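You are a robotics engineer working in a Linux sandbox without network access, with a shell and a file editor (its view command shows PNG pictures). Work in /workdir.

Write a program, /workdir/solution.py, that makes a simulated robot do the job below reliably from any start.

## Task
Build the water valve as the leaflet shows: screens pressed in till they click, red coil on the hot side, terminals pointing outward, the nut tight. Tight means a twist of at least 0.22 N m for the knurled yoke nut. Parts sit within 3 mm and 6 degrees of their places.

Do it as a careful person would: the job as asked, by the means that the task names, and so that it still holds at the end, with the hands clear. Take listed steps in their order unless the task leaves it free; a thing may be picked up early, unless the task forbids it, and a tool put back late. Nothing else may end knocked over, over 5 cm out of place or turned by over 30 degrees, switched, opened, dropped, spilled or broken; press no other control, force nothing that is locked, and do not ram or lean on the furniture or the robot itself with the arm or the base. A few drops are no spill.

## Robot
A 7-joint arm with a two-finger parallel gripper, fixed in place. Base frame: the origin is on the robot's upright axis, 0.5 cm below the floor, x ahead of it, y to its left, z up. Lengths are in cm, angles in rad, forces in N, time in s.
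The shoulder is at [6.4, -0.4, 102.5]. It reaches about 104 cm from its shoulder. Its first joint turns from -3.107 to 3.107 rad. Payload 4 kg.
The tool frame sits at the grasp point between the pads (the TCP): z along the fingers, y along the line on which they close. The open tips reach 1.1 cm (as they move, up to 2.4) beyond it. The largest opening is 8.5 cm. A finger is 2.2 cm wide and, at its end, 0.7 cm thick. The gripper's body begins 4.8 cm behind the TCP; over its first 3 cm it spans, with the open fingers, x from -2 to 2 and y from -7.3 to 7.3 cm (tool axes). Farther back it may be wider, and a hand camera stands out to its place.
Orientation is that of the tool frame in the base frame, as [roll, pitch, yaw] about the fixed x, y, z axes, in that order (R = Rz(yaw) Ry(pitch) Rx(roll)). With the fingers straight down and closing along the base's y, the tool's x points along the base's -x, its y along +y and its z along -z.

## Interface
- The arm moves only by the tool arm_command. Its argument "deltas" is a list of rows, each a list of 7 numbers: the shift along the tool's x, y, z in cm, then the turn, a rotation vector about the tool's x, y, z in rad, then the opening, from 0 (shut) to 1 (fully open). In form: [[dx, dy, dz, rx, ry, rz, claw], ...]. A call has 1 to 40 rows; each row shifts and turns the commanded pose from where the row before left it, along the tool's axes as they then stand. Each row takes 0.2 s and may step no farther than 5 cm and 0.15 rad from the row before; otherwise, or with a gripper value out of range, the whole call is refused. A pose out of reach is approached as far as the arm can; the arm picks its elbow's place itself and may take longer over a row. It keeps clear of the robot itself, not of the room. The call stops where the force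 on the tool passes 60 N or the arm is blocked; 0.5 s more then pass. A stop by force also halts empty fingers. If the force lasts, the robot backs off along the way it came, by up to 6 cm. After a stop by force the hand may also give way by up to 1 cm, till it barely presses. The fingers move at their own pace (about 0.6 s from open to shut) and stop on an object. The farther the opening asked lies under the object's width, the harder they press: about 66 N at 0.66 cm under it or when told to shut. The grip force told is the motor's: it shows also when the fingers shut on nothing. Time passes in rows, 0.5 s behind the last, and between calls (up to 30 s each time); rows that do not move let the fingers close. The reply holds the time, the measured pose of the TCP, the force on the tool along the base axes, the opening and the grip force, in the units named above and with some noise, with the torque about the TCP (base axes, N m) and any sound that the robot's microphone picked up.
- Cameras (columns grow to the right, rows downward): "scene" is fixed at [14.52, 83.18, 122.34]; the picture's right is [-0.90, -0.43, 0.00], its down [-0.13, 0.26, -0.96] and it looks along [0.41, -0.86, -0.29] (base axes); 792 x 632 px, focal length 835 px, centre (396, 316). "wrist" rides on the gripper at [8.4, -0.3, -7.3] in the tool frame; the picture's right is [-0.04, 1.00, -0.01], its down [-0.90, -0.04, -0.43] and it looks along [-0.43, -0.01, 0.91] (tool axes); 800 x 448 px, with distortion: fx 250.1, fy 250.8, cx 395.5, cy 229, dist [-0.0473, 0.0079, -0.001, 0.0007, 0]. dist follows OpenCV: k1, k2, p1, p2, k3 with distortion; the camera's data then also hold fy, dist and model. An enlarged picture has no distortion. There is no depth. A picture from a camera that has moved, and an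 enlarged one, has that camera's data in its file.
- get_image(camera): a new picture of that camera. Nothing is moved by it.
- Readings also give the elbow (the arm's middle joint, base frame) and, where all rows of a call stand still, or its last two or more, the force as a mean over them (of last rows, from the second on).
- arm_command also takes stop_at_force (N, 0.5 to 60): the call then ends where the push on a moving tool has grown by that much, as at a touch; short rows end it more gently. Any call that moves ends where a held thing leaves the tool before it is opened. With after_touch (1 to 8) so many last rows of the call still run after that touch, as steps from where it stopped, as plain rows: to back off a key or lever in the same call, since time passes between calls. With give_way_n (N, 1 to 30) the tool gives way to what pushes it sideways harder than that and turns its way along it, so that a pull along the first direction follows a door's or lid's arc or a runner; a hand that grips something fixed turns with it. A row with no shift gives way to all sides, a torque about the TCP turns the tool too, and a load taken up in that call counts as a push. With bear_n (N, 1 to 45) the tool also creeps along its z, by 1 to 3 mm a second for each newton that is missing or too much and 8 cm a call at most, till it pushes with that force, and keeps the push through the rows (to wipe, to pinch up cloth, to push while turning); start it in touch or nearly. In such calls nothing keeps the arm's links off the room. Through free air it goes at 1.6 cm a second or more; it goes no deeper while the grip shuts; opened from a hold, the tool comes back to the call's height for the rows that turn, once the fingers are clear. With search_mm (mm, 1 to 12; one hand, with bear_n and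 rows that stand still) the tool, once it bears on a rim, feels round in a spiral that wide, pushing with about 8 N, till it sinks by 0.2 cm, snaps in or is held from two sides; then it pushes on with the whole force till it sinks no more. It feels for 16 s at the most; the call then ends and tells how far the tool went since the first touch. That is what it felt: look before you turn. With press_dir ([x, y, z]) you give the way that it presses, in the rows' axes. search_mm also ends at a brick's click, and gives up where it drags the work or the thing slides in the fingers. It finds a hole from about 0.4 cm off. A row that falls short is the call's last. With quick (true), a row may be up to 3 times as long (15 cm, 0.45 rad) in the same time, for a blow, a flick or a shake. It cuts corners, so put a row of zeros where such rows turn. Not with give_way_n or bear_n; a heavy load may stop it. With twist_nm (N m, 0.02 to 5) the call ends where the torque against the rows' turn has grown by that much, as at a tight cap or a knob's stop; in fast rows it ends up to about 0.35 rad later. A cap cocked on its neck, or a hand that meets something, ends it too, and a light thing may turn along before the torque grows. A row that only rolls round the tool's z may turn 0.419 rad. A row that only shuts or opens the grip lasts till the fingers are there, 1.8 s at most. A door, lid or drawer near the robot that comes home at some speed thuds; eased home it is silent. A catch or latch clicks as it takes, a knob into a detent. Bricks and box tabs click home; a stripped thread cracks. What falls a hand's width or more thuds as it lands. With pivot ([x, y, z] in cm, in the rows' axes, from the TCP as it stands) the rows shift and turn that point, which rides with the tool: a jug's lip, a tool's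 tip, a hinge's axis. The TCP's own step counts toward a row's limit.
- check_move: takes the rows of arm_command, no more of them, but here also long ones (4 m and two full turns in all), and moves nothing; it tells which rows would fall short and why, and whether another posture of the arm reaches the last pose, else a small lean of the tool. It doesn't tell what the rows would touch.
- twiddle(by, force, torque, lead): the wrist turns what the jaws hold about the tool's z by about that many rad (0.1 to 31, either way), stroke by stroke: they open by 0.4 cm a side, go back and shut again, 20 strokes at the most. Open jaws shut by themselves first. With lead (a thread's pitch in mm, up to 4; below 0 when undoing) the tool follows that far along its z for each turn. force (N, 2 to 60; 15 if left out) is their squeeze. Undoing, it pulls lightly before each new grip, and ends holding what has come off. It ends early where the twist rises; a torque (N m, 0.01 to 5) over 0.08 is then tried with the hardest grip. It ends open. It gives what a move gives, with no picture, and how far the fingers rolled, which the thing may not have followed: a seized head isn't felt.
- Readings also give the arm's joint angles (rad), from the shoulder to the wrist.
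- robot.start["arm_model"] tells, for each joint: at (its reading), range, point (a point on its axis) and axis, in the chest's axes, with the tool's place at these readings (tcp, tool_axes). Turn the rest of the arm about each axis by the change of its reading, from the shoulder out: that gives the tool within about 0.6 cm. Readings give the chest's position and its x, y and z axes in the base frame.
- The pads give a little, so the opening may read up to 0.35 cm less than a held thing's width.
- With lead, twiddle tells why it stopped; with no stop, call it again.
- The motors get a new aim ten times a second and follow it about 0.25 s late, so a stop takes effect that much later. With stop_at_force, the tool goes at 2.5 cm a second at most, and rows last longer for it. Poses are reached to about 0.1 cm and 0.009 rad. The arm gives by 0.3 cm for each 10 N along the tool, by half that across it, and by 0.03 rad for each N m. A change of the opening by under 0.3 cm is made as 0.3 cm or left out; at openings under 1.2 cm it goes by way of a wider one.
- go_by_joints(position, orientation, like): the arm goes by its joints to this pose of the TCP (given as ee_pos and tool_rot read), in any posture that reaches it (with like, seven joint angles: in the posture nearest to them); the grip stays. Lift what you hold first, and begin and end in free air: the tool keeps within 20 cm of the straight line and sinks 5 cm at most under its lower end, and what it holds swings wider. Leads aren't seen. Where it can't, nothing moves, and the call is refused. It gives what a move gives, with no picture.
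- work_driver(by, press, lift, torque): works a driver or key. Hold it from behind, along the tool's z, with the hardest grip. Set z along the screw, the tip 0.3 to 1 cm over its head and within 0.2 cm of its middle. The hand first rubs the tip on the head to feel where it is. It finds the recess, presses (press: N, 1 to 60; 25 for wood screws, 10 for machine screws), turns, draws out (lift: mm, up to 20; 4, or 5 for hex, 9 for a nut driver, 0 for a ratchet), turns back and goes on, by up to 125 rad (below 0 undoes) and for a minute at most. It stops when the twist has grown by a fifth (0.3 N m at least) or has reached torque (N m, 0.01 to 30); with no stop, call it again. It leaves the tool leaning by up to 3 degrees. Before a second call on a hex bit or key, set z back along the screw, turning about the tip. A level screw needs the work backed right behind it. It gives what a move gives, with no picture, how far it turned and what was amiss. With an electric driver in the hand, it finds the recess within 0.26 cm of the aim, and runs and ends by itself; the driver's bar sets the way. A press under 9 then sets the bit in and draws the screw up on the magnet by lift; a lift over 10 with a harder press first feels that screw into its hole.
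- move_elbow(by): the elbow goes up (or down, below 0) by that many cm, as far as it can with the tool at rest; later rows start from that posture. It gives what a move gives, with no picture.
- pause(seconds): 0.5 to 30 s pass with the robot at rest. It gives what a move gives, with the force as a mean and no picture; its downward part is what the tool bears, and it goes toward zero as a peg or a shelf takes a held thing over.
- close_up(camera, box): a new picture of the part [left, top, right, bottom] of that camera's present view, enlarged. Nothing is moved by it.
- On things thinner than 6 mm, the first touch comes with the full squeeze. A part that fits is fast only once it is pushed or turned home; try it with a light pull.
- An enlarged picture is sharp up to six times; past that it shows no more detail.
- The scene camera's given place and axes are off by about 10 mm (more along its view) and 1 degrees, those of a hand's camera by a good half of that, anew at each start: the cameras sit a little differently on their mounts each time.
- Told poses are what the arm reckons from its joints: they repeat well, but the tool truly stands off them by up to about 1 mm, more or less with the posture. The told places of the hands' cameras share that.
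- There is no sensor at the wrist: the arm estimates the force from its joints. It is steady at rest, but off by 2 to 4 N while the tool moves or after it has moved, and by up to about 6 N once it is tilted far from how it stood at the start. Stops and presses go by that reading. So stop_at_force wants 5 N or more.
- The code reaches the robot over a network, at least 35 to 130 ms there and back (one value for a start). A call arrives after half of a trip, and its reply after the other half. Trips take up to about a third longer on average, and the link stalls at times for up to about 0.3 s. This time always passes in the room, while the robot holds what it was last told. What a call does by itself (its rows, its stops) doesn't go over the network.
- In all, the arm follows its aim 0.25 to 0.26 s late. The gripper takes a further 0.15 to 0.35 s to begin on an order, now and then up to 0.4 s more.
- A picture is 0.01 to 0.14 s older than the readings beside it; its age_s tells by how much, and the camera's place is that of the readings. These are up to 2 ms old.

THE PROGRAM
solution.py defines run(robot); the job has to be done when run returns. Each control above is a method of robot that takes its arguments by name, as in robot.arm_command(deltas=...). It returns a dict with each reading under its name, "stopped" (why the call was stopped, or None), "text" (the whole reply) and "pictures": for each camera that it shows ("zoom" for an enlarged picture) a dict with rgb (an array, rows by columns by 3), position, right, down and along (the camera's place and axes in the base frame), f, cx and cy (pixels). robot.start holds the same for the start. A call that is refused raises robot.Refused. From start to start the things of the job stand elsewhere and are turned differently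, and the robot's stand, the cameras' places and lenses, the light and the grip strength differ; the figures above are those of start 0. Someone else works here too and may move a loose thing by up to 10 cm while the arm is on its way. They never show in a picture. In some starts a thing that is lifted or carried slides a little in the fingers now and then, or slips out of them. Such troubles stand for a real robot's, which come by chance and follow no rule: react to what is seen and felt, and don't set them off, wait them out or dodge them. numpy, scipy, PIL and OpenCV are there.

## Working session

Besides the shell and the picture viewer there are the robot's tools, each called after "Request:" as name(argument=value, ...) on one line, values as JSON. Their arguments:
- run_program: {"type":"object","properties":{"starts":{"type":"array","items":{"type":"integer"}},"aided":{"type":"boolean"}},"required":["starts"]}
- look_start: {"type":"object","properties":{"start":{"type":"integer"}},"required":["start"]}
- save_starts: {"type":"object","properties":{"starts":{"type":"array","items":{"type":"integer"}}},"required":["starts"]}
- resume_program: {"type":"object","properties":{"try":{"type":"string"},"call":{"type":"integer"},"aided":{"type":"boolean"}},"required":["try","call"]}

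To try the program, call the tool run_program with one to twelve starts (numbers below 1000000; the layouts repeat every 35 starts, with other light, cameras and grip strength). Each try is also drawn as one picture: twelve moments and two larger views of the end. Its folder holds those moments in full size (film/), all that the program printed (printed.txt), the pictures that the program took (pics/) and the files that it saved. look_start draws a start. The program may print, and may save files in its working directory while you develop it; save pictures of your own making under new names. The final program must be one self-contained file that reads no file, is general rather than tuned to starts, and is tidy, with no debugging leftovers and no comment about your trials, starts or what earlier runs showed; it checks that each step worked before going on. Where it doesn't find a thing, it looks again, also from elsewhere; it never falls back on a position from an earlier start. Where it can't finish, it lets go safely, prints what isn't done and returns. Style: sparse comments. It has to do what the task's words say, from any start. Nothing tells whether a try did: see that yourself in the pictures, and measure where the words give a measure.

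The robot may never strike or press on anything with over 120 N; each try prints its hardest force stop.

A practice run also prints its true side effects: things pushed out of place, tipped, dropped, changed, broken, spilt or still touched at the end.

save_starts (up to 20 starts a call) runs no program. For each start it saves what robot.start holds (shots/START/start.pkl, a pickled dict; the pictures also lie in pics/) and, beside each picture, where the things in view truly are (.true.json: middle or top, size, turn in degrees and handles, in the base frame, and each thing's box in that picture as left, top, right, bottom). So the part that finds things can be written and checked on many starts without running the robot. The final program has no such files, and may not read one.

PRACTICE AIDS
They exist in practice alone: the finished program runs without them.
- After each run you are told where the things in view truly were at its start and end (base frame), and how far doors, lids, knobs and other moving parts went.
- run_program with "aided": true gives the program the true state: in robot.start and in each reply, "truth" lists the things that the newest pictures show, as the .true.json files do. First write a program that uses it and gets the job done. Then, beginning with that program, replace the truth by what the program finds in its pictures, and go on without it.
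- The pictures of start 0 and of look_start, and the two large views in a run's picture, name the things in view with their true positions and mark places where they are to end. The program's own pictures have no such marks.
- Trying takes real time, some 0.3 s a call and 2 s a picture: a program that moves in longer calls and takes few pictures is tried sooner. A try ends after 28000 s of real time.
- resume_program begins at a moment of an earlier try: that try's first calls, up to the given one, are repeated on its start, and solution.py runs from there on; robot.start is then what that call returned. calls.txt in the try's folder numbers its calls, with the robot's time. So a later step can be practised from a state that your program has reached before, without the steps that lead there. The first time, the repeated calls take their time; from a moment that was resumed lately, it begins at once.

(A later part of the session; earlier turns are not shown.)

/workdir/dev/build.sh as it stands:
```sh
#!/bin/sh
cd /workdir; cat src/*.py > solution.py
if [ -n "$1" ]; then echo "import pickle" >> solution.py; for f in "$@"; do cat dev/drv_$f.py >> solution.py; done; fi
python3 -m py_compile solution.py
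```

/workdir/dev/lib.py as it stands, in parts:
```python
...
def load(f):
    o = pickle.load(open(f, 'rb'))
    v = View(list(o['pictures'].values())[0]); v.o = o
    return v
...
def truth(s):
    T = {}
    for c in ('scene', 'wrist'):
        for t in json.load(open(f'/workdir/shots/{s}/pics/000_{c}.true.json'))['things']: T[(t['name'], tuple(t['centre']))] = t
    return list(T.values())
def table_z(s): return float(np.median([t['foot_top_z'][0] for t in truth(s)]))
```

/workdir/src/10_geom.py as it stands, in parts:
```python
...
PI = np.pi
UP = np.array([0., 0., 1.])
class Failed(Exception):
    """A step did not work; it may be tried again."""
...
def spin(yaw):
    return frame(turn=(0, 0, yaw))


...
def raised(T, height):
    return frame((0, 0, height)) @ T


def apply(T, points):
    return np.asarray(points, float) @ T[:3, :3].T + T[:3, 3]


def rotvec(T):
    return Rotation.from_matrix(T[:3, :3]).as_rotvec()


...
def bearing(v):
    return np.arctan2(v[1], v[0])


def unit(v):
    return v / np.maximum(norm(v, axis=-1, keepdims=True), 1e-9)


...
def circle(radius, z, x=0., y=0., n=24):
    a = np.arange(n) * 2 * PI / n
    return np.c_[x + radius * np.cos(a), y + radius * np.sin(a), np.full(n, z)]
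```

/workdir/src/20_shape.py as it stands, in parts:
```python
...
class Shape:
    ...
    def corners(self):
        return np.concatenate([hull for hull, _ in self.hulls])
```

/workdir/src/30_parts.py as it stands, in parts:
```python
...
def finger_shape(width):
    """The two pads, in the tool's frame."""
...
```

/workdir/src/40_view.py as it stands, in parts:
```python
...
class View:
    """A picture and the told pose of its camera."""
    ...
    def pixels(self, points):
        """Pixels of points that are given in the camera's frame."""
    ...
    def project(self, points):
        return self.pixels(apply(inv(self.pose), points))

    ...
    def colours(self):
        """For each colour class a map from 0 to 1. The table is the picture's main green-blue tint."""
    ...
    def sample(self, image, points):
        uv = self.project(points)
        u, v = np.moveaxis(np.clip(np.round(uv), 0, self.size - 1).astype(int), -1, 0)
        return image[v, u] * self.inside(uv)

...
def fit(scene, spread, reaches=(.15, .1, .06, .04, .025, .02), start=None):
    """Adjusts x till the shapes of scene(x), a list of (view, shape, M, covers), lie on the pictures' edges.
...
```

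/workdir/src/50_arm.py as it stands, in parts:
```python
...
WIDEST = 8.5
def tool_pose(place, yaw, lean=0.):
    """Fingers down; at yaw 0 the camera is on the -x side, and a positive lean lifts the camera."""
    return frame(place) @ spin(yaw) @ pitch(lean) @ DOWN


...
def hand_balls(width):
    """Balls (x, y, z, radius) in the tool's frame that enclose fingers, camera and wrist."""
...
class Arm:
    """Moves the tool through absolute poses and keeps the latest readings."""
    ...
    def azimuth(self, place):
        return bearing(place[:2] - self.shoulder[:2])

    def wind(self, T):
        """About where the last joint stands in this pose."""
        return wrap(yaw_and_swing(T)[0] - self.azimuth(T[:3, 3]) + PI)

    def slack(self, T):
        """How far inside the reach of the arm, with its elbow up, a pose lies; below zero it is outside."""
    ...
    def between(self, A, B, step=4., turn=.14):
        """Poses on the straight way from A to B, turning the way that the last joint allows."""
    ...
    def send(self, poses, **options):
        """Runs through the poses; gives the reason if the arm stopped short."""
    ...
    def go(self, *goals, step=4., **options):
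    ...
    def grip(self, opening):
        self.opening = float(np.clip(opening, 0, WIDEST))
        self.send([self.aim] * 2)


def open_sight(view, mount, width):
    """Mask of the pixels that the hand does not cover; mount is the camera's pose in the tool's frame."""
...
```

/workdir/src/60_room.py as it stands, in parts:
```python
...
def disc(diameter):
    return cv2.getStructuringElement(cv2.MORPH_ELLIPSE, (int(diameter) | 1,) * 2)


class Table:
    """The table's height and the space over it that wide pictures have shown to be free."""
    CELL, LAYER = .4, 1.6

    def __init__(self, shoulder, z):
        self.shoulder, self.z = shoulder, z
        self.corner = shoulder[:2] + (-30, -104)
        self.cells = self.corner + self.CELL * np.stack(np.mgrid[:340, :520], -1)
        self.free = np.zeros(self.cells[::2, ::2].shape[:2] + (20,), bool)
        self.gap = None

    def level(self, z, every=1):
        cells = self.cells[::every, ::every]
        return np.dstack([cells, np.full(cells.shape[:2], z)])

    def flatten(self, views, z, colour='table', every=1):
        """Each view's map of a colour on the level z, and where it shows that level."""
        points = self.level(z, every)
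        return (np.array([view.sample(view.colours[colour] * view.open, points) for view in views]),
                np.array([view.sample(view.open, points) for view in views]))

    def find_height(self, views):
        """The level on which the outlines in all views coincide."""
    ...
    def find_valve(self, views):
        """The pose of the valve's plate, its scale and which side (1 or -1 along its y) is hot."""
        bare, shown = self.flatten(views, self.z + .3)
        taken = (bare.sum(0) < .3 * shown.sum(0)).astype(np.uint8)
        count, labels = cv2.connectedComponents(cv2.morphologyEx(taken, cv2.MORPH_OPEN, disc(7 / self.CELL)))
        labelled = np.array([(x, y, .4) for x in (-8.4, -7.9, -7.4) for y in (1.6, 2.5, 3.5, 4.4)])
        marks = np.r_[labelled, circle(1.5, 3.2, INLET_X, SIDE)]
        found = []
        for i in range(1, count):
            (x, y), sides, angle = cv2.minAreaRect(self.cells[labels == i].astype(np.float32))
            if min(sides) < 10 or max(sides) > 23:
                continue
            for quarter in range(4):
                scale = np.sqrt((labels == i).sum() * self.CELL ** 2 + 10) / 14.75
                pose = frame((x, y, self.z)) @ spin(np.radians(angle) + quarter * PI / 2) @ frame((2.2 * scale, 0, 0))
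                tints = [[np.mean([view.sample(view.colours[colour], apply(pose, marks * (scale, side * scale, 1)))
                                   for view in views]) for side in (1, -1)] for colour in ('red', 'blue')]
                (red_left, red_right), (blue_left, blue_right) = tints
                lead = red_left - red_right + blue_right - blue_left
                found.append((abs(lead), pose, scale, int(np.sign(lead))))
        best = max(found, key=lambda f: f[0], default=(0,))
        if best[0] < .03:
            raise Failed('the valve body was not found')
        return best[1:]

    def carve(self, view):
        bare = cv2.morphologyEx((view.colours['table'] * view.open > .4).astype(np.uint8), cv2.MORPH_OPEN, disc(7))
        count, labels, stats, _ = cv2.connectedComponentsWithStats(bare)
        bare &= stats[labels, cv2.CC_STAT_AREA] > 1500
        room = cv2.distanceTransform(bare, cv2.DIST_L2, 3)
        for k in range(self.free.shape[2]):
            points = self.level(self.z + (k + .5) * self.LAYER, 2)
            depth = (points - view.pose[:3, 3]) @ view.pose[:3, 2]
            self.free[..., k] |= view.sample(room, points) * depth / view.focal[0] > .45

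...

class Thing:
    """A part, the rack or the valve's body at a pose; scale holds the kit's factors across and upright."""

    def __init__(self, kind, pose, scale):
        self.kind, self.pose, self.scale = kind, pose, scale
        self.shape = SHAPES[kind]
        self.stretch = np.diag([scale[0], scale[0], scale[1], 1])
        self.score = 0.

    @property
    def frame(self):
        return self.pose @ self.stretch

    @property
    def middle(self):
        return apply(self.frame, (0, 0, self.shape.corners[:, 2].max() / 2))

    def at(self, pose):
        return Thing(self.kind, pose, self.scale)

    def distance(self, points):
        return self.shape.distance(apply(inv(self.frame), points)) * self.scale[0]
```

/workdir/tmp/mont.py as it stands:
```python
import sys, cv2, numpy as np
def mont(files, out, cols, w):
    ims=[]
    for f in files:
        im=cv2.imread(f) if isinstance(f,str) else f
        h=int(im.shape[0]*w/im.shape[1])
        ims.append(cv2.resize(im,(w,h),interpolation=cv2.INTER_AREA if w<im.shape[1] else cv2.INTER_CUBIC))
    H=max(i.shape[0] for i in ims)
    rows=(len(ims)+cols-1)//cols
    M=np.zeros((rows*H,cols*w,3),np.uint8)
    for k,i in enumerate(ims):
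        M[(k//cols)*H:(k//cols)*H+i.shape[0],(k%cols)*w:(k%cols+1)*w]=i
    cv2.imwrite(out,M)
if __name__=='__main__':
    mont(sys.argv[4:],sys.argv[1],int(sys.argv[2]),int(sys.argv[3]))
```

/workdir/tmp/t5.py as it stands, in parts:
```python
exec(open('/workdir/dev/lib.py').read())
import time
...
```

View /workdir/tmp/m.jpg

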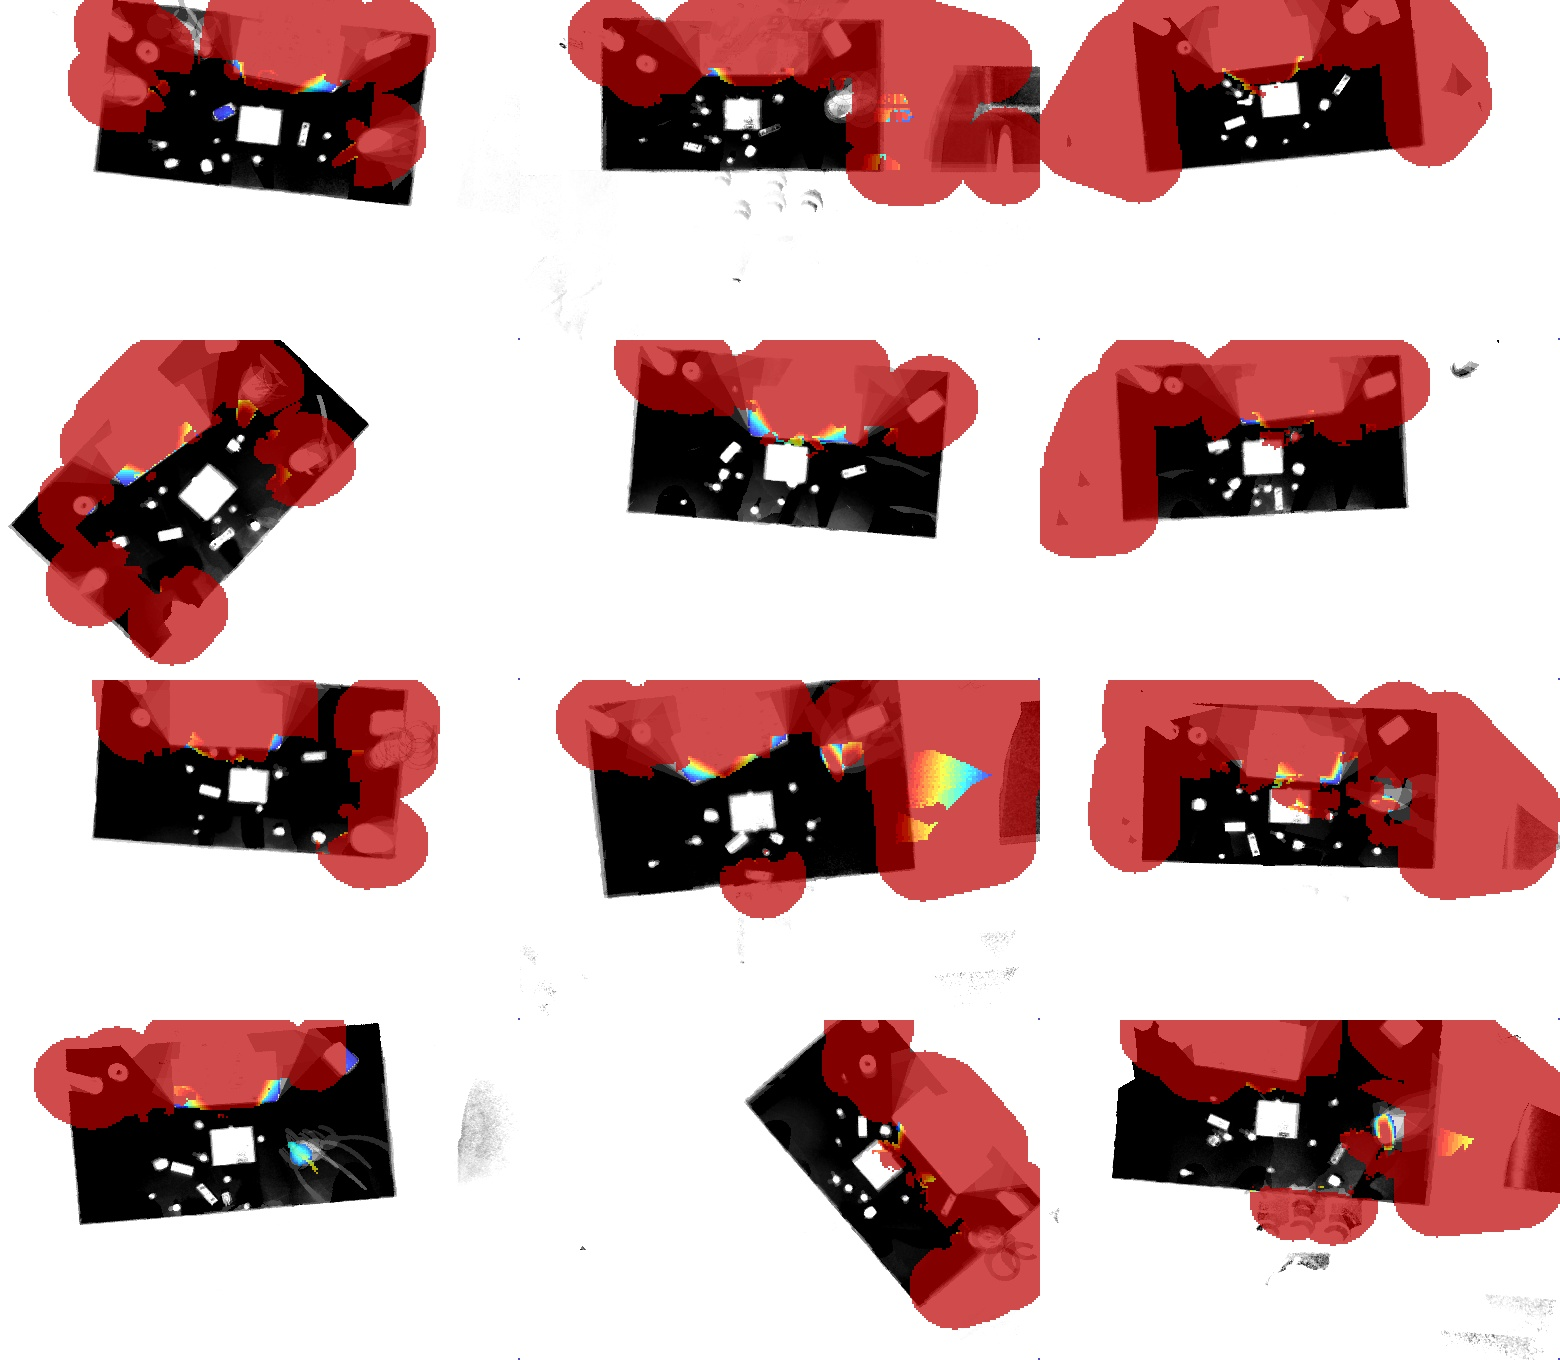

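```bash
cd /workdir
python3 - <<'E'
p='src/60_room.py'; s=open(p).read()
a=s.index('    def carve('); b=s.index('class Thing')
s=s[:a]+'''    def stereo(self, first, second):
        """Points on the edges that two wide views from the same height both show."""
        base = first.pose[:3, 3] - second.pose[:3, 3]
        focal, half, most = 200., 400, 128
        rays = np.dstack([*(np.mgrid[-half:half, -half:half][::-1] / focal), np.ones((2 * half, 2 * half))])
        across = unit(np.cross(UP, base))
        rays = rays @ np.array([-unit(base), across, np.cross(-unit(base), across)])
        images, shown = [], []
        for view in (first, second):
            uv = view.project(view.pose[:3, 3] + 10 * rays).astype(np.float32)
            images.append(cv2.remap(np.uint8(100 * (view.log - 3.2)), uv, None, cv2.INTER_LINEAR))
            shown.append(cv2.erode(cv2.remap(view.open, uv, None, cv2.INTER_NEAREST), disc(9)) > 0)
        matcher = cv2.StereoSGBM_create(0, most, 5, P1=400, P2=1600, disp12MaxDiff=1, preFilterCap=31,
                                        uniquenessRatio=15, speckleWindowSize=40, speckleRange=1)
        shift = matcher.compute(*images) / 16
        slope = [np.abs(cv2.Sobel(image, cv2.CV_32F, 1, 0)).max(-1) for image in images]
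        other = np.abs(cv2.Sobel(images[0], cv2.CV_32F, 0, 1)).max(-1)
        v, u = np.nonzero(shown[0] & (shift > 8) & (slope[0] > 32) & (slope[0] > .45 * other))
        match = np.maximum(np.round(u - shift[v, u]).astype(int), 0)
        good = shown[1][v, match] & (slope[1][v, match] > 24)
        return (first.pose[:3, 3] + rays[v, u] * (focal * norm(base) / shift[v, u])[:, None])[good]

    def map_heights(self, views):
        """The heights of whatever stands on the table, where at least three pairs of views agree."""
        shape, size = (*self.cells[::2, ::2].shape[:2], 44), 2 * self.CELL
        votes, hits = np.zeros(shape, np.uint8), np.zeros(shape, bool)
        for first, second in itertools.combinations(views, 2):
            if 3 < norm(first.pose[:3, 3] - second.pose[:3, 3]) < 12.5:
                index = np.round((self.stereo(first, second) - (*self.corner, self.z)) / size).astype(int)
                hit = np.zeros(shape, bool)
                hit[tuple(index[((index >= 0) & (index < shape)).all(1)].T)] = True
                votes += ndimage.maximum_filter(hit, 3)
                hits |= hit
        solid = hits & (votes >= 3)
        solid[..., :4] = False
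        labels, _ = ndimage.label(ndimage.maximum_filter(solid, 2), np.ones((3, 3, 3)))
        solid &= np.bincount(labels[solid], minlength=labels.max() + 1)[labels] >= 8
        self.heights = (solid * np.arange(shape[2]) * size).max(-1).astype(np.float32)

    def map_obstacles(self, known):
        """Distances to all that is higher than the table, but for the known things."""
        size, heights = 2 * self.CELL, self.heights.copy()
        tops = np.c_[self.cells[::2, ::2][heights > 0], self.z + heights[heights > 0]]
        heights[heights > 0] *= np.all([thing.distance(tops) > 2.2 for thing in known], 0)
        self.heights = heights
        solid = cv2.morphologyEx(heights, cv2.MORPH_CLOSE, disc(7))[..., None] > (np.arange(50) + .01) * size
        solid[0, 0, 0] = True
        self.gap = ndimage.distance_transform_edt(~solid, size) - ndimage.distance_transform_edt(solid, size) - size * ~solid

    def distance(self, points):
        """Distance to the obstacles and to the robot's own column."""
        column = norm(points[:, :2] - self.shoulder[:2], axis=1) - 12
        if self.gap is None:
            return column
        index = (points - (*self.corner, self.z)) / (2 * self.CELL)
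        return np.minimum(ndimage.map_coordinates(self.gap, index.T, order=1, mode='nearest'), column)


'''+s[b:]
s=s.replace("        self.free = np.zeros(self.cells[::2, ::2].shape[:2] + (20,), bool)\n        self.gap = None","        self.heights = self.gap = None").replace("CELL, LAYER = .4, 1.6","CELL = .4").replace("The table's height and the space over it that wide pictures have shown to be free.","The table's top as wide views from above show it.")
a=s.index("                tints = "); b=s.index("        best = max(found")
s=s[:a]+'''                points = apply(pose, np.r_[marks, marks * (1, -1, 1)] * (scale, scale, 1))
                found.append((np.mean([view.sample(view.colours['red'] + view.colours['blue'], points) for view in views]),
                              Thing('valve', pose, (scale, 1.))))
'''+s[b:]
s=s.replace("return best[1:]","return best[1]").replace("The pose of the valve's plate, its scale and which side (1 or -1 along its y) is hot.","The valve's body, roughly: the plate with red and blue marks in the right places.")
open(p,'w').write(s)
E
cat > src/70_cell.py <<'E'

# ---------------------------------------------------------------- getting about and looking

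class Workplace:
    """Knows where things are, and takes the hand among them."""

    def __init__(self, robot):
        self.robot, self.arm = robot, Arm(robot)
        self.lens = View(robot.start['pictures']['wrist'])
        self.told_mount = inv(self.arm.pose) @ self.lens.told
        self.fix = np.eye(4)
        self.table = Table(self.arm.shoulder, self.arm.pose[2, 3] - 32)
        self.valve = None
        self.loose, self.fitted = [], []
        self.held = None

    @property
    def mount(self):
        return self.told_mount @ self.fix

    def outward(self, place):
        return unit((place - self.arm.shoulder) * (1, 1, 0))

    def risk(self, poses, width, skip=(), held=None, margin=1.):
        """For each pose of the tool, how much too near the hand (and what it holds) comes to anything."""
        balls = hand_balls(width)
        if held is not None:
            balls = np.r_[balls, np.c_[apply(held.frame, held.shape.corners[::3]), np.zeros(len(held.shape.corners[::3]))]]
        points = np.concatenate([apply(T, balls[:, :3]) for T in poses])
        radii = np.tile(balls[:, 3], len(poses))
        lack = np.maximum(2 * margin + .5 - self.table.distance(points), self.table.z + np.minimum(radii - .45, .5) - points[:, 2])
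        for thing in [self.valve] * (self.valve is not None) + self.loose + self.fitted:
            near = norm(points - thing.middle, axis=1) < (20 if thing is self.valve else 13)
            if thing not in skip and near.any():
                room = margin * np.where(radii[near] > 1.2, 1., min(margin, 1.))
                lack[near] = np.maximum(lack[near], room - thing.distance(points[near]))
        return np.maximum(lack + radii, 0).reshape(len(poses), -1).max(1)

    def within_reach(self, T):
        for _ in range(60):
            if self.arm.slack(T) >= 0:
                break
            far = norm((T[:3, 3] - self.arm.links[2] * T[:3, 2] - self.arm.shoulder)) > 35
            T = frame(self.outward(T[:3, 3]) * (-1 if far else 1)) @ T
        return T

    def travel(self, goal):
        """Takes the safest of several ways to a pose in free air."""
        arm, best = self.arm, (np.inf, None)
        for height, radius in itertools.product((0, 13, 17, 22, 28, 35, 41), (None, 48, 36)):
            way = [self.within_reach(raised(T, max(self.table.z + height - T[2, 3], 0))) for T in (arm.aim, goal)]
            if radius:
                inner = [frame(self.outward(T[:3, 3]) * min(radius - norm((T[:3, 3] - arm.shoulder)[:2]), 0)) @ T for T in way]
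                way[1:1] = [self.within_reach(T) for T in inner]
            way = [T for T, later in zip(way, way[1:] + [goal]) if norm(T - later) > .5 and norm(T - arm.aim) > .5] + [goal]
            poses = [arm.aim]
            for T in way:
                poses += arm.between(poses[-1], T, step=2.)
            if len(poses) < best[0]:
                risk = self.risk(poses, arm.width, held=self.held, margin=2.)
                cost = len(poses) + 40 * (risk ** 2).sum() + 20 * sum(max(-arm.slack(T), 0) for T in poses[::2])
                best = min(best, (cost, way), key=lambda choice: choice[0])
        if arm.go(*best[1], step=4. if self.held is None else 3.) or norm(arm.pose[:3, 3] - goal[:3, 3]) > 1.5:
            raise Failed('the arm stopped on its way')

    def viewpoint(self, target, yaw, height):
        """A free pose that points the fingers at the target from about this height and yaw."""
        options = list(itertools.product((0, .3, -.3, .6, -.6, 1., -1., 1.5, -1.5, 2.2, -2.2), (0, .15, .3, .45, .6, .75, -.2),
                                         (0, .25, -.25), (0, 5)))
        out = self.outward(target)
        poses = [frame(target, lean * np.cross(out, UP) + aside * out) @ tool_pose((0, 0, height + more), yaw + turn)
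                 for turn, lean, aside, more in options]
        costs = np.abs(options) @ (1, 2, 2.5, .15) + 4 * self.risk(poses, self.arm.opening, margin=1.5)
        costs += [5 * max(-self.arm.slack(T), 0) + 50 * max(abs(self.arm.wind(T)) - 2.65, 0) for T in poses]
        return self.within_reach(poses[int(np.argmin(costs))])

    def overhead(self, radius, azimuth, height=49.):
        """The pose in which the camera looks straight down from there."""
        T = tool_pose((0, 0, 0), azimuth - PI, .45)
        eye = (*(self.arm.shoulder[:2] + radius * np.array([np.cos(azimuth), np.sin(azimuth)])), self.table.z + height)
        return self.within_reach(frame(eye - (T @ self.mount)[:3, 3]) @ T)

    def wide_view(self):
        view = View(self.robot.get_image(camera='wrist')['pictures']['wrist'])
        view.pose = view.told @ self.fix
        view.open = open_sight(view, self.mount, self.arm.width)
        return view

    def close_view(self, target, radius):
        """An enlarged picture of the ball of this radius round the target."""
        lens = self.lens
        middle = apply(inv(self.arm.pose @ self.mount), target)
        rim = lens.pixels(middle + radius * unit(np.cross(middle, circle(1, 0, n=12))))
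        half = np.minimum(max((np.ptp(rim, axis=0) / lens.size).max(), 1 / 6), .8) * lens.size / 2
        centre = np.clip((rim.min(0) + rim.max(0)) / 2, half, lens.size - half)
        box = [int(round(v)) for v in (*(centre - half), *(centre + half))]
        view = View(self.robot.close_up(camera='wrist', box=box)['pictures']['zoom'])
        view.pose = view.told @ self.fix
        view.width = self.arm.width
        return view

    def find_valve(self):
        arm, table = self.arm, self.table
        points = table.level(table.z, 4).reshape(-1, 3)
        points = points[norm((points - arm.shoulder)[:, :2], axis=1) < 80]
        ahead = arm.azimuth(np.average(points, 0, self.lens.sample(self.lens.colours['table'], points) + 1e-9))
        arm.opening = WIDEST
        arm.send([raised(arm.aim, 4.5)])
        views = []
        for radius, turn in ((56, -.3), (60, 0), (56, .3), (62, .7), (45, .2), (62, -.7)):
            arm.go(self.overhead(radius, ahead + turn))
            views.append(self.wide_view())
            if len(views) >= 3:
                table.find_height(views)
                try:
                    self.valve = table.find_valve(views)
                    return
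                except Failed:
                    pass
        raise Failed('the valve body was not found')

    def sweep(self):
        """Wide views, a few cm apart, from two arcs over the table."""
        ahead, views = self.arm.azimuth(self.valve.middle), []
        farthest = norm(((self.overhead(70, ahead) @ self.mount)[:3, 3] - self.arm.shoulder)[:2])
        for radius, turns in ((farthest, np.linspace(.8, -.8, 19)), (47, np.linspace(-.85, .85, 13))):
            for i, turn in enumerate(turns):
                self.arm.go(self.overhead(radius - 5 * (i % 2), ahead + turn))
                views.append(self.wide_view())
        return views

    def calibrate(self, views, finger_views, reaches):
        """Fits the valve's pose and size together with the true place of the camera on the hand."""
        valve = self.valve

        def valve_at(x):
            return Thing('valve', frame(x[6:9]) @ valve.pose @ spin(x[9]), np.add(valve.scale, x[10:12]))

        def scene(x):
            fix, body = frame(x[:3], x[3:6]), valve_at(x).frame
            items = [(view, valve.shape, inv(view.told @ fix @ frame((*x[12 + 2 * i:14 + 2 * i], 0))) @ body, ())
                     for i, view in enumerate(views)]
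            return items + [(view, shape, inv(self.told_mount @ fix), ()) for view, shape in fingers]

        fingers = [(view, finger_shape(view.width)) for view in finger_views]
        spread = [.5] * 3 + [.012] * 3 + [1, 1, 1, .1, .1, .06] + [.015] * (2 * len(views))
        start = np.r_[self.fix[:3, 3], rotvec(self.fix), np.zeros(len(spread) - 6)]
        x, shares = fit(scene, spread, reaches, start)
        self.fix, self.valve = frame(x[:3], x[3:6]), valve_at(x)
        self.table.z = self.valve.pose[2, 3]
        for view in views:
            view.pose = view.told @ self.fix
        return shares

E
cat > dev/drv_log.py <<'E'
import time as _t
np.set_printoptions(suppress=True, linewidth=220, precision=3)
_log = open('log.txt', 'w')
def log(*a): print(*a, file=_log, flush=True)
class Spy:
    def __init__(s, r): s.r = r; s.start = r.start; s.n = 0; s.tag = ''; s.truth = r.start.get('truth'); s.last = r.start; pickle.dump({k: v for k, v in r.start.items() if k != 'pictures'}, open('start.pkl', 'wb')); s.pics = []
    def __getattr__(s, name):
        def call(**kw):
            s.n += 1
            try: o = getattr(s.r, name)(**kw)
            except s.r.Refused as e:
                log('#', s.n, name, 'REFUSED', e); raise
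            if o.get('pictures'):
                s.truth = o.get('truth'); s.pics.append(dict(n=s.n, tag=s.tag, truth=s.truth, width=s.last['grip_width'], pos=s.last['ee_pos'])); pickle.dump(s.pics, open('pics.pkl', 'wb'))
                log('#', s.n, 'PIC', len(s.pics) - 1, name, s.tag)
            elif 'ee_pos' in o:
                s.last = o
                known = ('time', 'ee_pos', 'tool_rot', 'force', 'torque', 'grip_', 'joint', 'elbow', 'chest', 'mean')
                extra = [l for l in o['text'].split('\n') if not l.startswith(known)]
                log('#', s.n, name[:7], len(kw.get('deltas', ())), {k: v for k, v in kw.items() if k != 'deltas'} or '', o['time'], o['ee_pos'], 'F', o['force'], 'Tz', o['torque'][2], 'w', o['grip_width'], o['grip_force'], 'q7', o['joint angles'][6], 'el', round(o['elbow'][2]), *extra)
            return o
        return s.r.Refused if name == 'Refused' else call
E
cat > dev/drv_collect.py <<'E'
def run(robot):
    r = Spy(robot); w = Workplace(r)
    r.tag = 'first'; w.find_valve(); log(w.table.z, w.valve.pose, w.valve.scale)
    pickle.dump((w.table.z, w.valve.pose, w.valve.scale), open('valve0.pkl', 'wb'))
    c = apply(w.valve.frame, (-2.2, 0, 2))
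    r.tag = 'valve'; w.close_view(c, 11)
    r.tag = 'sweep'; V = w.sweep()
    T = {}
    for p in r.pics:
        for t in p['truth']: T[t['name'], round(t['centre'][0]), round(t['centre'][1])] = t
    t0 = _t.time(); w.table.map_heights(V); w.table.map_obstacles([w.valve]); log('stereo', _t.time() - t0)
    az = w.arm.azimuth(c); r.tag = 'valve'; w.arm.opening = 8.5
    for yaw, h in ((-PI, 28), (-.6, 20), (-PI / 2, 17), (-1.5 * PI, 17), (.6, 20)):
        w.travel(w.viewpoint(c, az + yaw, h)); w.close_view(c, 7.5 * w.valve.scale[0])
    seen = set()
    for t in T.values():
        if t['name'] in seen or t['name'] not in ('diaphragm', 'plunger', 'plunger guide', 'red coil', 'blue coil', 'coil yoke', 'inlet screen', 'knurled yoke nut'): continue
        P = np.array(t['centre']); az = w.arm.azimuth(P); r.tag = t['name']; w.arm.opening = 4.5
        for yaw in (-1.3, -PI, -5.):
            w.travel(w.viewpoint(P, az + yaw, 10)); w.close_view(P, 5.5 if 'yoke' in t['name'][-4:] else 3.3); r.pics[-1]['aim'] = t
        if not seen:
            r.tag = 'finger'
            for op in (4.5, 1.5):
                w.arm.grip(op); w.close_view(apply(w.arm.pose, (0, 0, 1.5)), 2)
        seen.add(t['name'])
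    pickle.dump(r.pics, open('pics.pkl', 'wb'))
E
dev/build.sh log collect
```

```text
(no output)
```

Request:
run_program(starts=[2,8,12,20,27], aided=true)

```text
start 2: the program ran to its end; ended at 209 s after 134 calls; force stops 0; side effects: none; picture: runs/008_start2/film.png
truly, at the start (base frame, cm): diaphragm middle [61.4, 33.2, 76.1], turned -78.0 degrees; plunger middle [52.8, 36.0, 77.1], turned -71.0 degrees; plunger guide middle [66.6, 29.2, 78.1], turned -145.0 degrees; red coil middle [50.3, 11.4, 76.6], turned 146.0 degrees; diaphragm middle [55.2, 54.9, 76.1], turned 171.0 degrees; plunger middle [51.9, 32.1, 77.1], turned -5.0 degrees; plunger guide middle [55.0, 25.0, 78.1], turned -108.0 degrees; blue coil middle [71.7, 0.2, 76.6], turned 61.0 degrees; coil yoke middle [59.2, 3.5, 75.9], turned -68.0 degrees; inlet screen middle [71.9, 31.9, 76.3], turned -160.0 degrees; inlet screen middle [56.6, 13.0, 76.3], turned 117.0 degrees; knurled yoke nut middle [47.0, 19.1, 76.6], turned -110.0 degrees
truly, at the end (base frame, cm): diaphragm middle [61.4, 33.2, 76.1], turned -78.0 degrees; plunger middle [52.8, 36.0, 77.1], turned -71.0 degrees; plunger guide middle [66.6, 29.2, 78.1], turned -145.0 degrees; red coil middle [50.3, 11.4, 76.6], turned 146.0 degrees; diaphragm middle [55.2, 54.9, 76.1], turned 171.0 degrees; plunger middle [51.9, 32.1, 77.1], turned -5.0 degrees; plunger guide middle [55.0, 25.0, 78.1], turned -108.0 degrees; blue coil middle [71.7, 0.2, 76.6], turned 61.0 degrees; coil yoke middle [59.2, 3.5, 75.9], turned -68.0 degrees; inlet screen middle [71.9, 31.9, 76.3], turned -160.0 degrees; inlet screen middle [56.6, 13.0, 76.3], turned 117.0 degrees; knurled yoke nut middle [47.0, 19.1, 76.6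], turned -110.0 degrees; plunger rack middle [52.4, 34.1, 76.0], turned -103.0 degrees; valve leaflet middle [90.2, 9.7, 88.9], turned -90.0 degrees

start 8: the program ran to its end; ended at 224 s after 134 calls; force stops 0; side effects: none; picture: runs/008_start8/film.png
truly, at the start (base frame, cm): diaphragm middle [46.2, 39.1, 74.6], turned 97.0 degrees; plunger middle [64.5, 21.6, 75.6], turned 108.0 degrees; plunger guide middle [43.1, 10.1, 76.5], turned -167.0 degrees; red coil middle [54.3, -4.6, 75.5], turned -178.0 degrees; diaphragm middle [92.1, 18.3, 74.6], turned -91.0 degrees; plunger middle [68.0, 18.5, 75.6], turned -65.0 degrees; plunger guide middle [52.3, 25.3, 76.5], turned 10.0 degrees; blue coil middle [56.9, 22.7, 75.1], turned 149.0 degrees; coil yoke middle [58.9, -29.7, 74.4], turned -75.0 degrees; inlet screen middle [46.7, -0.5, 74.8], turned 56.0 degrees; inlet screen middle [57.1, 16.5, 74.8], turned 57.0 degrees; knurled yoke nut middle [51.8, -13.7, 75.0], turned 179.0 degrees
truly, at the end (base frame, cm): diaphragm middle [46.2, 39.1, 74.6], turned 97.0 degrees; plunger middle [64.5, 21.6, 75.6], turned 108.0 degrees; plunger guide middle [43.1, 10.1, 76.5], turned -167.0 degrees; red coil middle [54.3, -4.6, 75.5], turned -178.0 degrees; diaphragm middle [92.1, 18.3, 74.6], turned -91.0 degrees; plunger middle [68.0, 18.5, 75.6], turned -65.0 degrees; plunger guide middle [52.3, 25.3, 76.5], turned 10.0 degrees; blue coil middle [56.9, 22.7, 75.1], turned 149.0 degrees; coil yoke middle [58.9, -29.7, 74.4], turned -75.0 degrees; inlet screen middle [46.7, -0.5, 74.8], turned 56.0 degrees; inlet screen middle [57.1, 16.5, 74.8], turned 57.0 degrees; knurled yoke nut middle [51.8, -13.7, 75.0], turned 179.0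 degrees; valve leaflet middle [81.8, -10.3, 88.0], turned -94.0 degrees; plunger rack middle [66.3, 20.0, 74.5], turned -41.0 degrees

start 12: the program ran to its end; ended at 221 s after 134 calls; force stops 0; side effects: none; picture: runs/008_start12/film.png
truly, at the start (base frame, cm): diaphragm middle [55.1, 34.9, 68.2], turned 37.0 degrees; plunger middle [68.7, 34.1, 69.1], turned 138.0 degrees; plunger guide middle [72.9, 1.7, 69.9], turned 30.0 degrees; red coil middle [60.1, 0.5, 68.6], turned 71.0 degrees; diaphragm middle [51.3, 17.1, 68.2], turned 159.0 degrees; plunger middle [69.6, 29.9, 69.1], turned -176.0 degrees; plunger guide middle [51.9, 12.3, 69.9], turned 34.0 degrees; blue coil middle [54.2, 25.1, 68.6], turned -43.0 degrees; coil yoke middle [48.0, 7.9, 68.0], turned 4.0 degrees; inlet screen middle [46.4, 16.5, 68.4], turned 17.0 degrees; inlet screen middle [52.9, 1.3, 68.4], turned 171.0 degrees; knurled yoke nut middle [49.4, 28.1, 68.6], turned 127.0 degrees
truly, at the end (base frame, cm): diaphragm middle [55.1, 34.9, 68.2], turned 37.0 degrees; plunger middle [68.7, 34.1, 69.1], turned 138.0 degrees; plunger guide middle [72.9, 1.7, 69.9], turned 30.0 degrees; red coil middle [60.1, 0.5, 68.6], turned 71.0 degrees; diaphragm middle [51.3, 17.1, 68.2], turned 159.0 degrees; plunger middle [69.6, 29.9, 69.1], turned -176.0 degrees; plunger guide middle [51.9, 12.3, 69.9], turned 34.0 degrees; blue coil middle [54.2, 25.1, 68.6], turned -43.0 degrees; coil yoke middle [48.0, 7.9, 68.0], turned 4.0 degrees; inlet screen middle [46.4, 16.5, 68.4], turned 17.0 degrees; inlet screen middle [52.9, 1.3, 68.4], turned 171.0 degrees; knurled yoke nut middle [49.4, 28.1, 68.6], turned 127.0 degrees; plunger rack middle [69.1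, 32.0, 68.1], turned -78.0 degrees

start 20: the program ran to its end; ended at 212 s after 134 calls; force stops 0; side effects: none; picture: runs/008_start20/film.png
truly, at the start (base frame, cm): diaphragm middle [67.4, 23.9, 68.3], turned -108.0 degrees; plunger middle [52.8, 27.2, 69.2], turned -147.0 degrees; plunger guide middle [49.3, 7.3, 70.1], turned -147.0 degrees; red coil middle [62.3, 39.3, 68.7], turned -2.0 degrees; diaphragm middle [41.3, 30.9, 68.3], turned 47.0 degrees; plunger middle [52.9, 22.8, 69.2], turned -53.0 degrees; plunger guide middle [56.8, -12.6, 70.1], turned 175.0 degrees; blue coil middle [45.4, -0.5, 68.7], turned -100.0 degrees; coil yoke middle [45.7, 17.9, 68.0], turned -164.0 degrees; inlet screen middle [64.5, 17.8, 68.4], turned -120.0 degrees; inlet screen middle [45.2, -16.0, 68.4], turned -129.0 degrees; knurled yoke nut middle [42.9, -31.2, 68.7], turned 28.0 degrees; spray bottle middle [61.9, -34.0, 80.4], turned 74.0 degrees
truly, at the end (base frame, cm): diaphragm middle [67.4, 23.9, 68.3], turned -108.0 degrees; plunger middle [52.8, 27.2, 69.2], turned -147.0 degrees; plunger guide middle [49.3, 7.3, 70.1], turned -147.0 degrees; red coil middle [62.3, 39.3, 68.7], turned -2.0 degrees; diaphragm middle [41.3, 30.9, 68.3], turned 47.0 degrees; plunger middle [52.9, 22.8, 69.2], turned -53.0 degrees; plunger guide middle [56.8, -12.6, 70.1], turned 175.0 degrees; blue coil middle [45.4, -0.5, 68.7], turned -100.0 degrees; coil yoke middle [45.7, 17.9, 68.0], turned -164.0 degrees; inlet screen middle [64.5, 17.8, 68.4], turned -120.0 degrees; inlet screen middle [45.2, -16.0, 68.4], turned -129.0 degrees; knurled yoke nut middle [42.9, -31.2, 68.7], turned 28.0 degrees; spray bottle middle [61.9, -34.0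, 80.4], turned 74.0 degrees

start 27: the program ran to its end; ended at 207 s after 134 calls; force stops 0; side effects: none; picture: runs/008_start27/film.png
truly, at the start (base frame, cm): diaphragm middle [40.4, 42.8, 80.7], turned -176.0 degrees; plunger middle [52.0, 32.6, 81.7], turned -119.0 degrees; plunger guide middle [36.2, 32.4, 82.6], turned 171.0 degrees; red coil middle [53.5, 38.1, 81.2], turned -65.0 degrees; diaphragm middle [36.6, 4.9, 80.7], turned 135.0 degrees; plunger middle [50.8, 28.1, 81.7], turned 94.0 degrees; plunger guide middle [55.7, 22.1, 82.6], turned -165.0 degrees; blue coil middle [39.6, 12.8, 81.2], turned -166.0 degrees; coil yoke middle [41.6, 20.6, 80.4], turned -136.0 degrees; inlet screen middle [63.6, -0.7, 80.9], turned -104.0 degrees; inlet screen middle [47.3, 12.7, 80.9], turned 160.0 degrees; knurled yoke nut middle [68.5, 23.6, 81.1], turned 152.0 degrees; oil can middle [55.3, -18.9, 89.6], turned 48.0 degrees
truly, at the end (base frame, cm): diaphragm middle [40.4, 42.8, 80.7], turned -176.0 degrees; plunger middle [52.0, 32.6, 81.7], turned -119.0 degrees; plunger guide middle [36.2, 32.4, 82.6], turned 171.0 degrees; red coil middle [53.5, 38.1, 81.2], turned -65.0 degrees; diaphragm middle [36.6, 4.9, 80.7], turned 135.0 degrees; plunger middle [50.8, 28.1, 81.7], turned 94.0 degrees; plunger guide middle [55.7, 22.1, 82.6], turned -165.0 degrees; blue coil middle [39.6, 12.8, 81.2], turned -166.0 degrees; coil yoke middle [41.6, 20.6, 80.4], turned -136.0 degrees; inlet screen middle [63.6, -0.7, 80.9], turned -104.0 degrees; inlet screen middle [47.3, 12.7, 80.9], turned 160.0 degrees; knurled yoke nut middle [68.5, 23.6, 81.1], turned 152.0 degrees; valve leaflet middle [87.3, 13.9, 93.3], turned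 -86.0 degrees; plunger rack middle [51.4, 30.4, 80.6], turned -105.0 degrees; insulating tape middle [89.6, 55.7, 80.8], turned -126.0 degrees; oil can middle [55.3, -18.9, 89.6], turned 48.0 degrees
```

```bash
cd /workdir
cat >> dev/lib.py <<'E'
class Fake:
    def __init__(s, run):
        s.start = pickle.load(open(run + '/start.pkl', 'rb')); s.start['pictures'] = {'wrist': rawpic(run + '/pics/000_wrist.png')}
def rawpic(f):
    return dict(json.load(open(f[:-4] + '.json')), rgb=cv2.imread(f)[:, :, ::-1])
def pics(run, w=None):
    P = pickle.load(open(run + '/pics.pkl', 'rb')); F = sorted(glob.glob(run + '/pics/*.png'), key=lambda f: int(os.path.basename(f).split('_')[0]))[2:]
    assert len(P) == len(F), (len(P), len(F))
    V = []
    for p, f in zip(P, F):
        v = View(rawpic(f)); v.__dict__.update(p); v.file = f; V.append(v)
        if w is not None:
            v.pose = v.told @ w.fix
            if v.dist.any(): v.open = open_sight(v, w.mount, v.width)
    return V
E
cat > tmp/t6.py <<'E'
exec(open('/workdir/dev/lib.py').read())
import time
out=[]
for s in (2,8,12,20,27):
    run=f'runs/008_start{s}'; w=Workplace(Fake(run)); V=pics(run,w)
    z,pose,sc=pickle.load(open(run+'/valve0.pkl','rb')); w.table.z=z; w.valve=Thing('valve',pose,sc)
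    VV=[v for v in V if v.tag=='valve']; FV=[v for v in V if v.tag=='finger']
    tr=truth(s); yk=[t for t in tr if t['name']=='coil yoke'][0]['size'][0]/8.8; gz=[t for t in tr if t['name']=='plunger guide'][0]['size'][2]/5.5
    def rep(sh): print(s,w.fix[:3,3],rotvec(w.fix)*1000,w.valve.pose[:3,3]-(0,0,table_z(s)),round(bearing(w.valve.pose[:,0]),3),w.valve.scale/np.array((yk,gz)),np.round(sh,2))
    rep(0)
    rep(w.calibrate(VV,[],(.8,.6,.45,.35,.25,.2,.15,.1,.07,.05)))
    rep(w.calibrate(VV,[],(.07,.05,.04,.03,.02,.02)))
    for v in FV:
        x,sh=fit(lambda x:[(v,finger_shape(v.width),inv(w.mount)@frame(x),())],[.0,.2,.2]); x2,sh=fit(lambda x:[(v,finger_shape(v.width),inv(w.mount)@frame(x),())],[.2,.2,.2]); print('   finger',v.width,x,x2,sh)
    pickle.dump((w.fix,w.valve.pose,w.valve.scale),open(run+'/cal.pkl','wb'))
    V=pics(run,w); SV=[v for v in V if v.tag=='sweep']; tb=w.table
    t0=time.time(); tb.map_heights(SV); H0=tb.heights; tb.map_obstacles([w.valve]); print('   t',time.time()-t0)
    b,sh=tb.flatten(SV,tb.z+.8); m=(255*(1-b.sum(0)/np.maximum(sh.sum(0),1))).astype(np.uint8)
    H=cv2.resize(np.clip(H0*8,0,255).astype(np.uint8),None,fx=2,fy=2,interpolation=0)
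    im=np.where(H[...,None]>0,cv2.applyColorMap(H,cv2.COLORMAP_JET),m[...,None]).astype(np.uint8)
    out.append(im[::-1,::-1][:260,40:480])
mont(out,'tmp/m.jpg',3,600)
E
python3 tmp/t6.py
```

```text
2 [0. 0. 0.] [0. 0. 0.] [68.194 15.01   0.18 ] 0.0 [0.902 1.   ] 0
2 [-0.068 -0.394 -0.239] [-2.625  1.438  1.794] [68.656 15.044 -0.352] -0.007 [1.016 1.059] [0.93 0.94 0.29 0.3  0.31 0.3 ]
2 [-0.039 -0.378 -0.229] [-0.766 -0.468  7.898] [68.678 15.021 -0.561] -0.013 [1.019 1.068] [0.93 0.92 0.25 0.26 0.3  0.28]
   finger 4.52 [ 0.    -0.043  0.066] [ 0.168  0.038 -0.011] [0.375]
   finger 1.52 [ 0.    -0.055 -0.01 ] [-0.006 -0.055 -0.003] [0.28]
   t 19.2966890335083
8 [0. 0. 0.] [0. 0. 0.] [64.844 -2.959  0.75 ] -0.091 [1.014 1.019] 0
8 [-0.189  0.671  0.682] [ 3.332 -2.514 -6.925] [64.571 -2.548  0.156] -0.077 [1.001 1.045] [0.84 0.87 0.88 0.86 0.87 0.88]
8 [-0.19   0.671  0.692] [ 3.534 -2.556 -6.671] [64.571 -2.548  0.133] -0.077 [1.001 1.047] [0.85 0.86 0.88 0.85 0.88 0.88]
   finger 4.52 [ 0.     0.035 -0.119] [ 0.003  0.035 -0.122] [0.985]
   finger 1.53 [ 0.     0.034 -0.125] [-0.008  0.034 -0.114] [0.991]
   t 14.838550329208374
12 [0. 0. 0.] [0. 0. 0.] [67.149 14.99   1.69 ] -0.0 [0.995 1.122] 0
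12 [0.429 0.076 0.496] [ 0.314 -8.545  7.161] [67.043 14.692  0.335] 0.033 [1.017 1.045] [0.91 0.49 0.35 0.41 0.39 0.32]
12 [ 0.371 -0.005  0.615] [-1.45  -6.544 12.644] [67.042 14.664  0.342] 0.031 [1.017 1.028] [0.95 0.5  0.38 0.42 0.41 0.3 ]
   finger 4.51 [ 0.     0.132 -0.039] [-0.015  0.13  -0.022] [0.445]
   finger 1.51 [0.    0.005 0.023] [0.005 0.005 0.016] [0.418]
   t 14.401851415634155
20 [0. 0. 0.] [0. 0. 0.] [63.745  4.19   0.42 ] -0.0 [0.975 1.038] 0
20 [0.435 0.261 0.573] [1.47  2.411 3.843] [63.431  3.464 -0.17 ] -0.03 [1.005 1.048] [0.9  0.86 0.9  0.89 0.89 0.89]
20 [0.435 0.261 0.575] [1.502 2.414 3.861] [63.431  3.464 -0.172] -0.03 [1.005 1.049] [0.9  0.86 0.89 0.88 0.88 0.88]
   finger 4.52 [0.    0.007 0.049] [0.043 0.001 0.002] [0.994]
   finger 1.52 [0.    0.    0.051] [ 0.073 -0.002 -0.048] [0.992]
   t 14.399584531784058
27 [0. 0. 0.] [0. 0. 0.] [63.809 11.176 -1.17 ] 0.124 [0.984 1.019] 0
27 [-0.16   0.213 -0.018] [-0.575 -0.281 -6.397] [63.449 11.017 -1.165] 0.092 [1.013 1.032] [0.94 0.53 0.39 0.39 0.39 0.44]
27 [-0.251  0.158  0.132] [-2.073  2.521 -8.706] [63.432 11.014 -1.131] 0.095 [1.009 1.058] [0.95 0.55 0.4  0.41 0.45 0.45]
   finger 4.53 [0.    0.055 0.033] [0.085 0.071 0.002] [0.729]
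   finger 1.52 [0.    0.074 0.053] [0.131 0.07  0.051] [0.66]
   t 14.404804944992065
```

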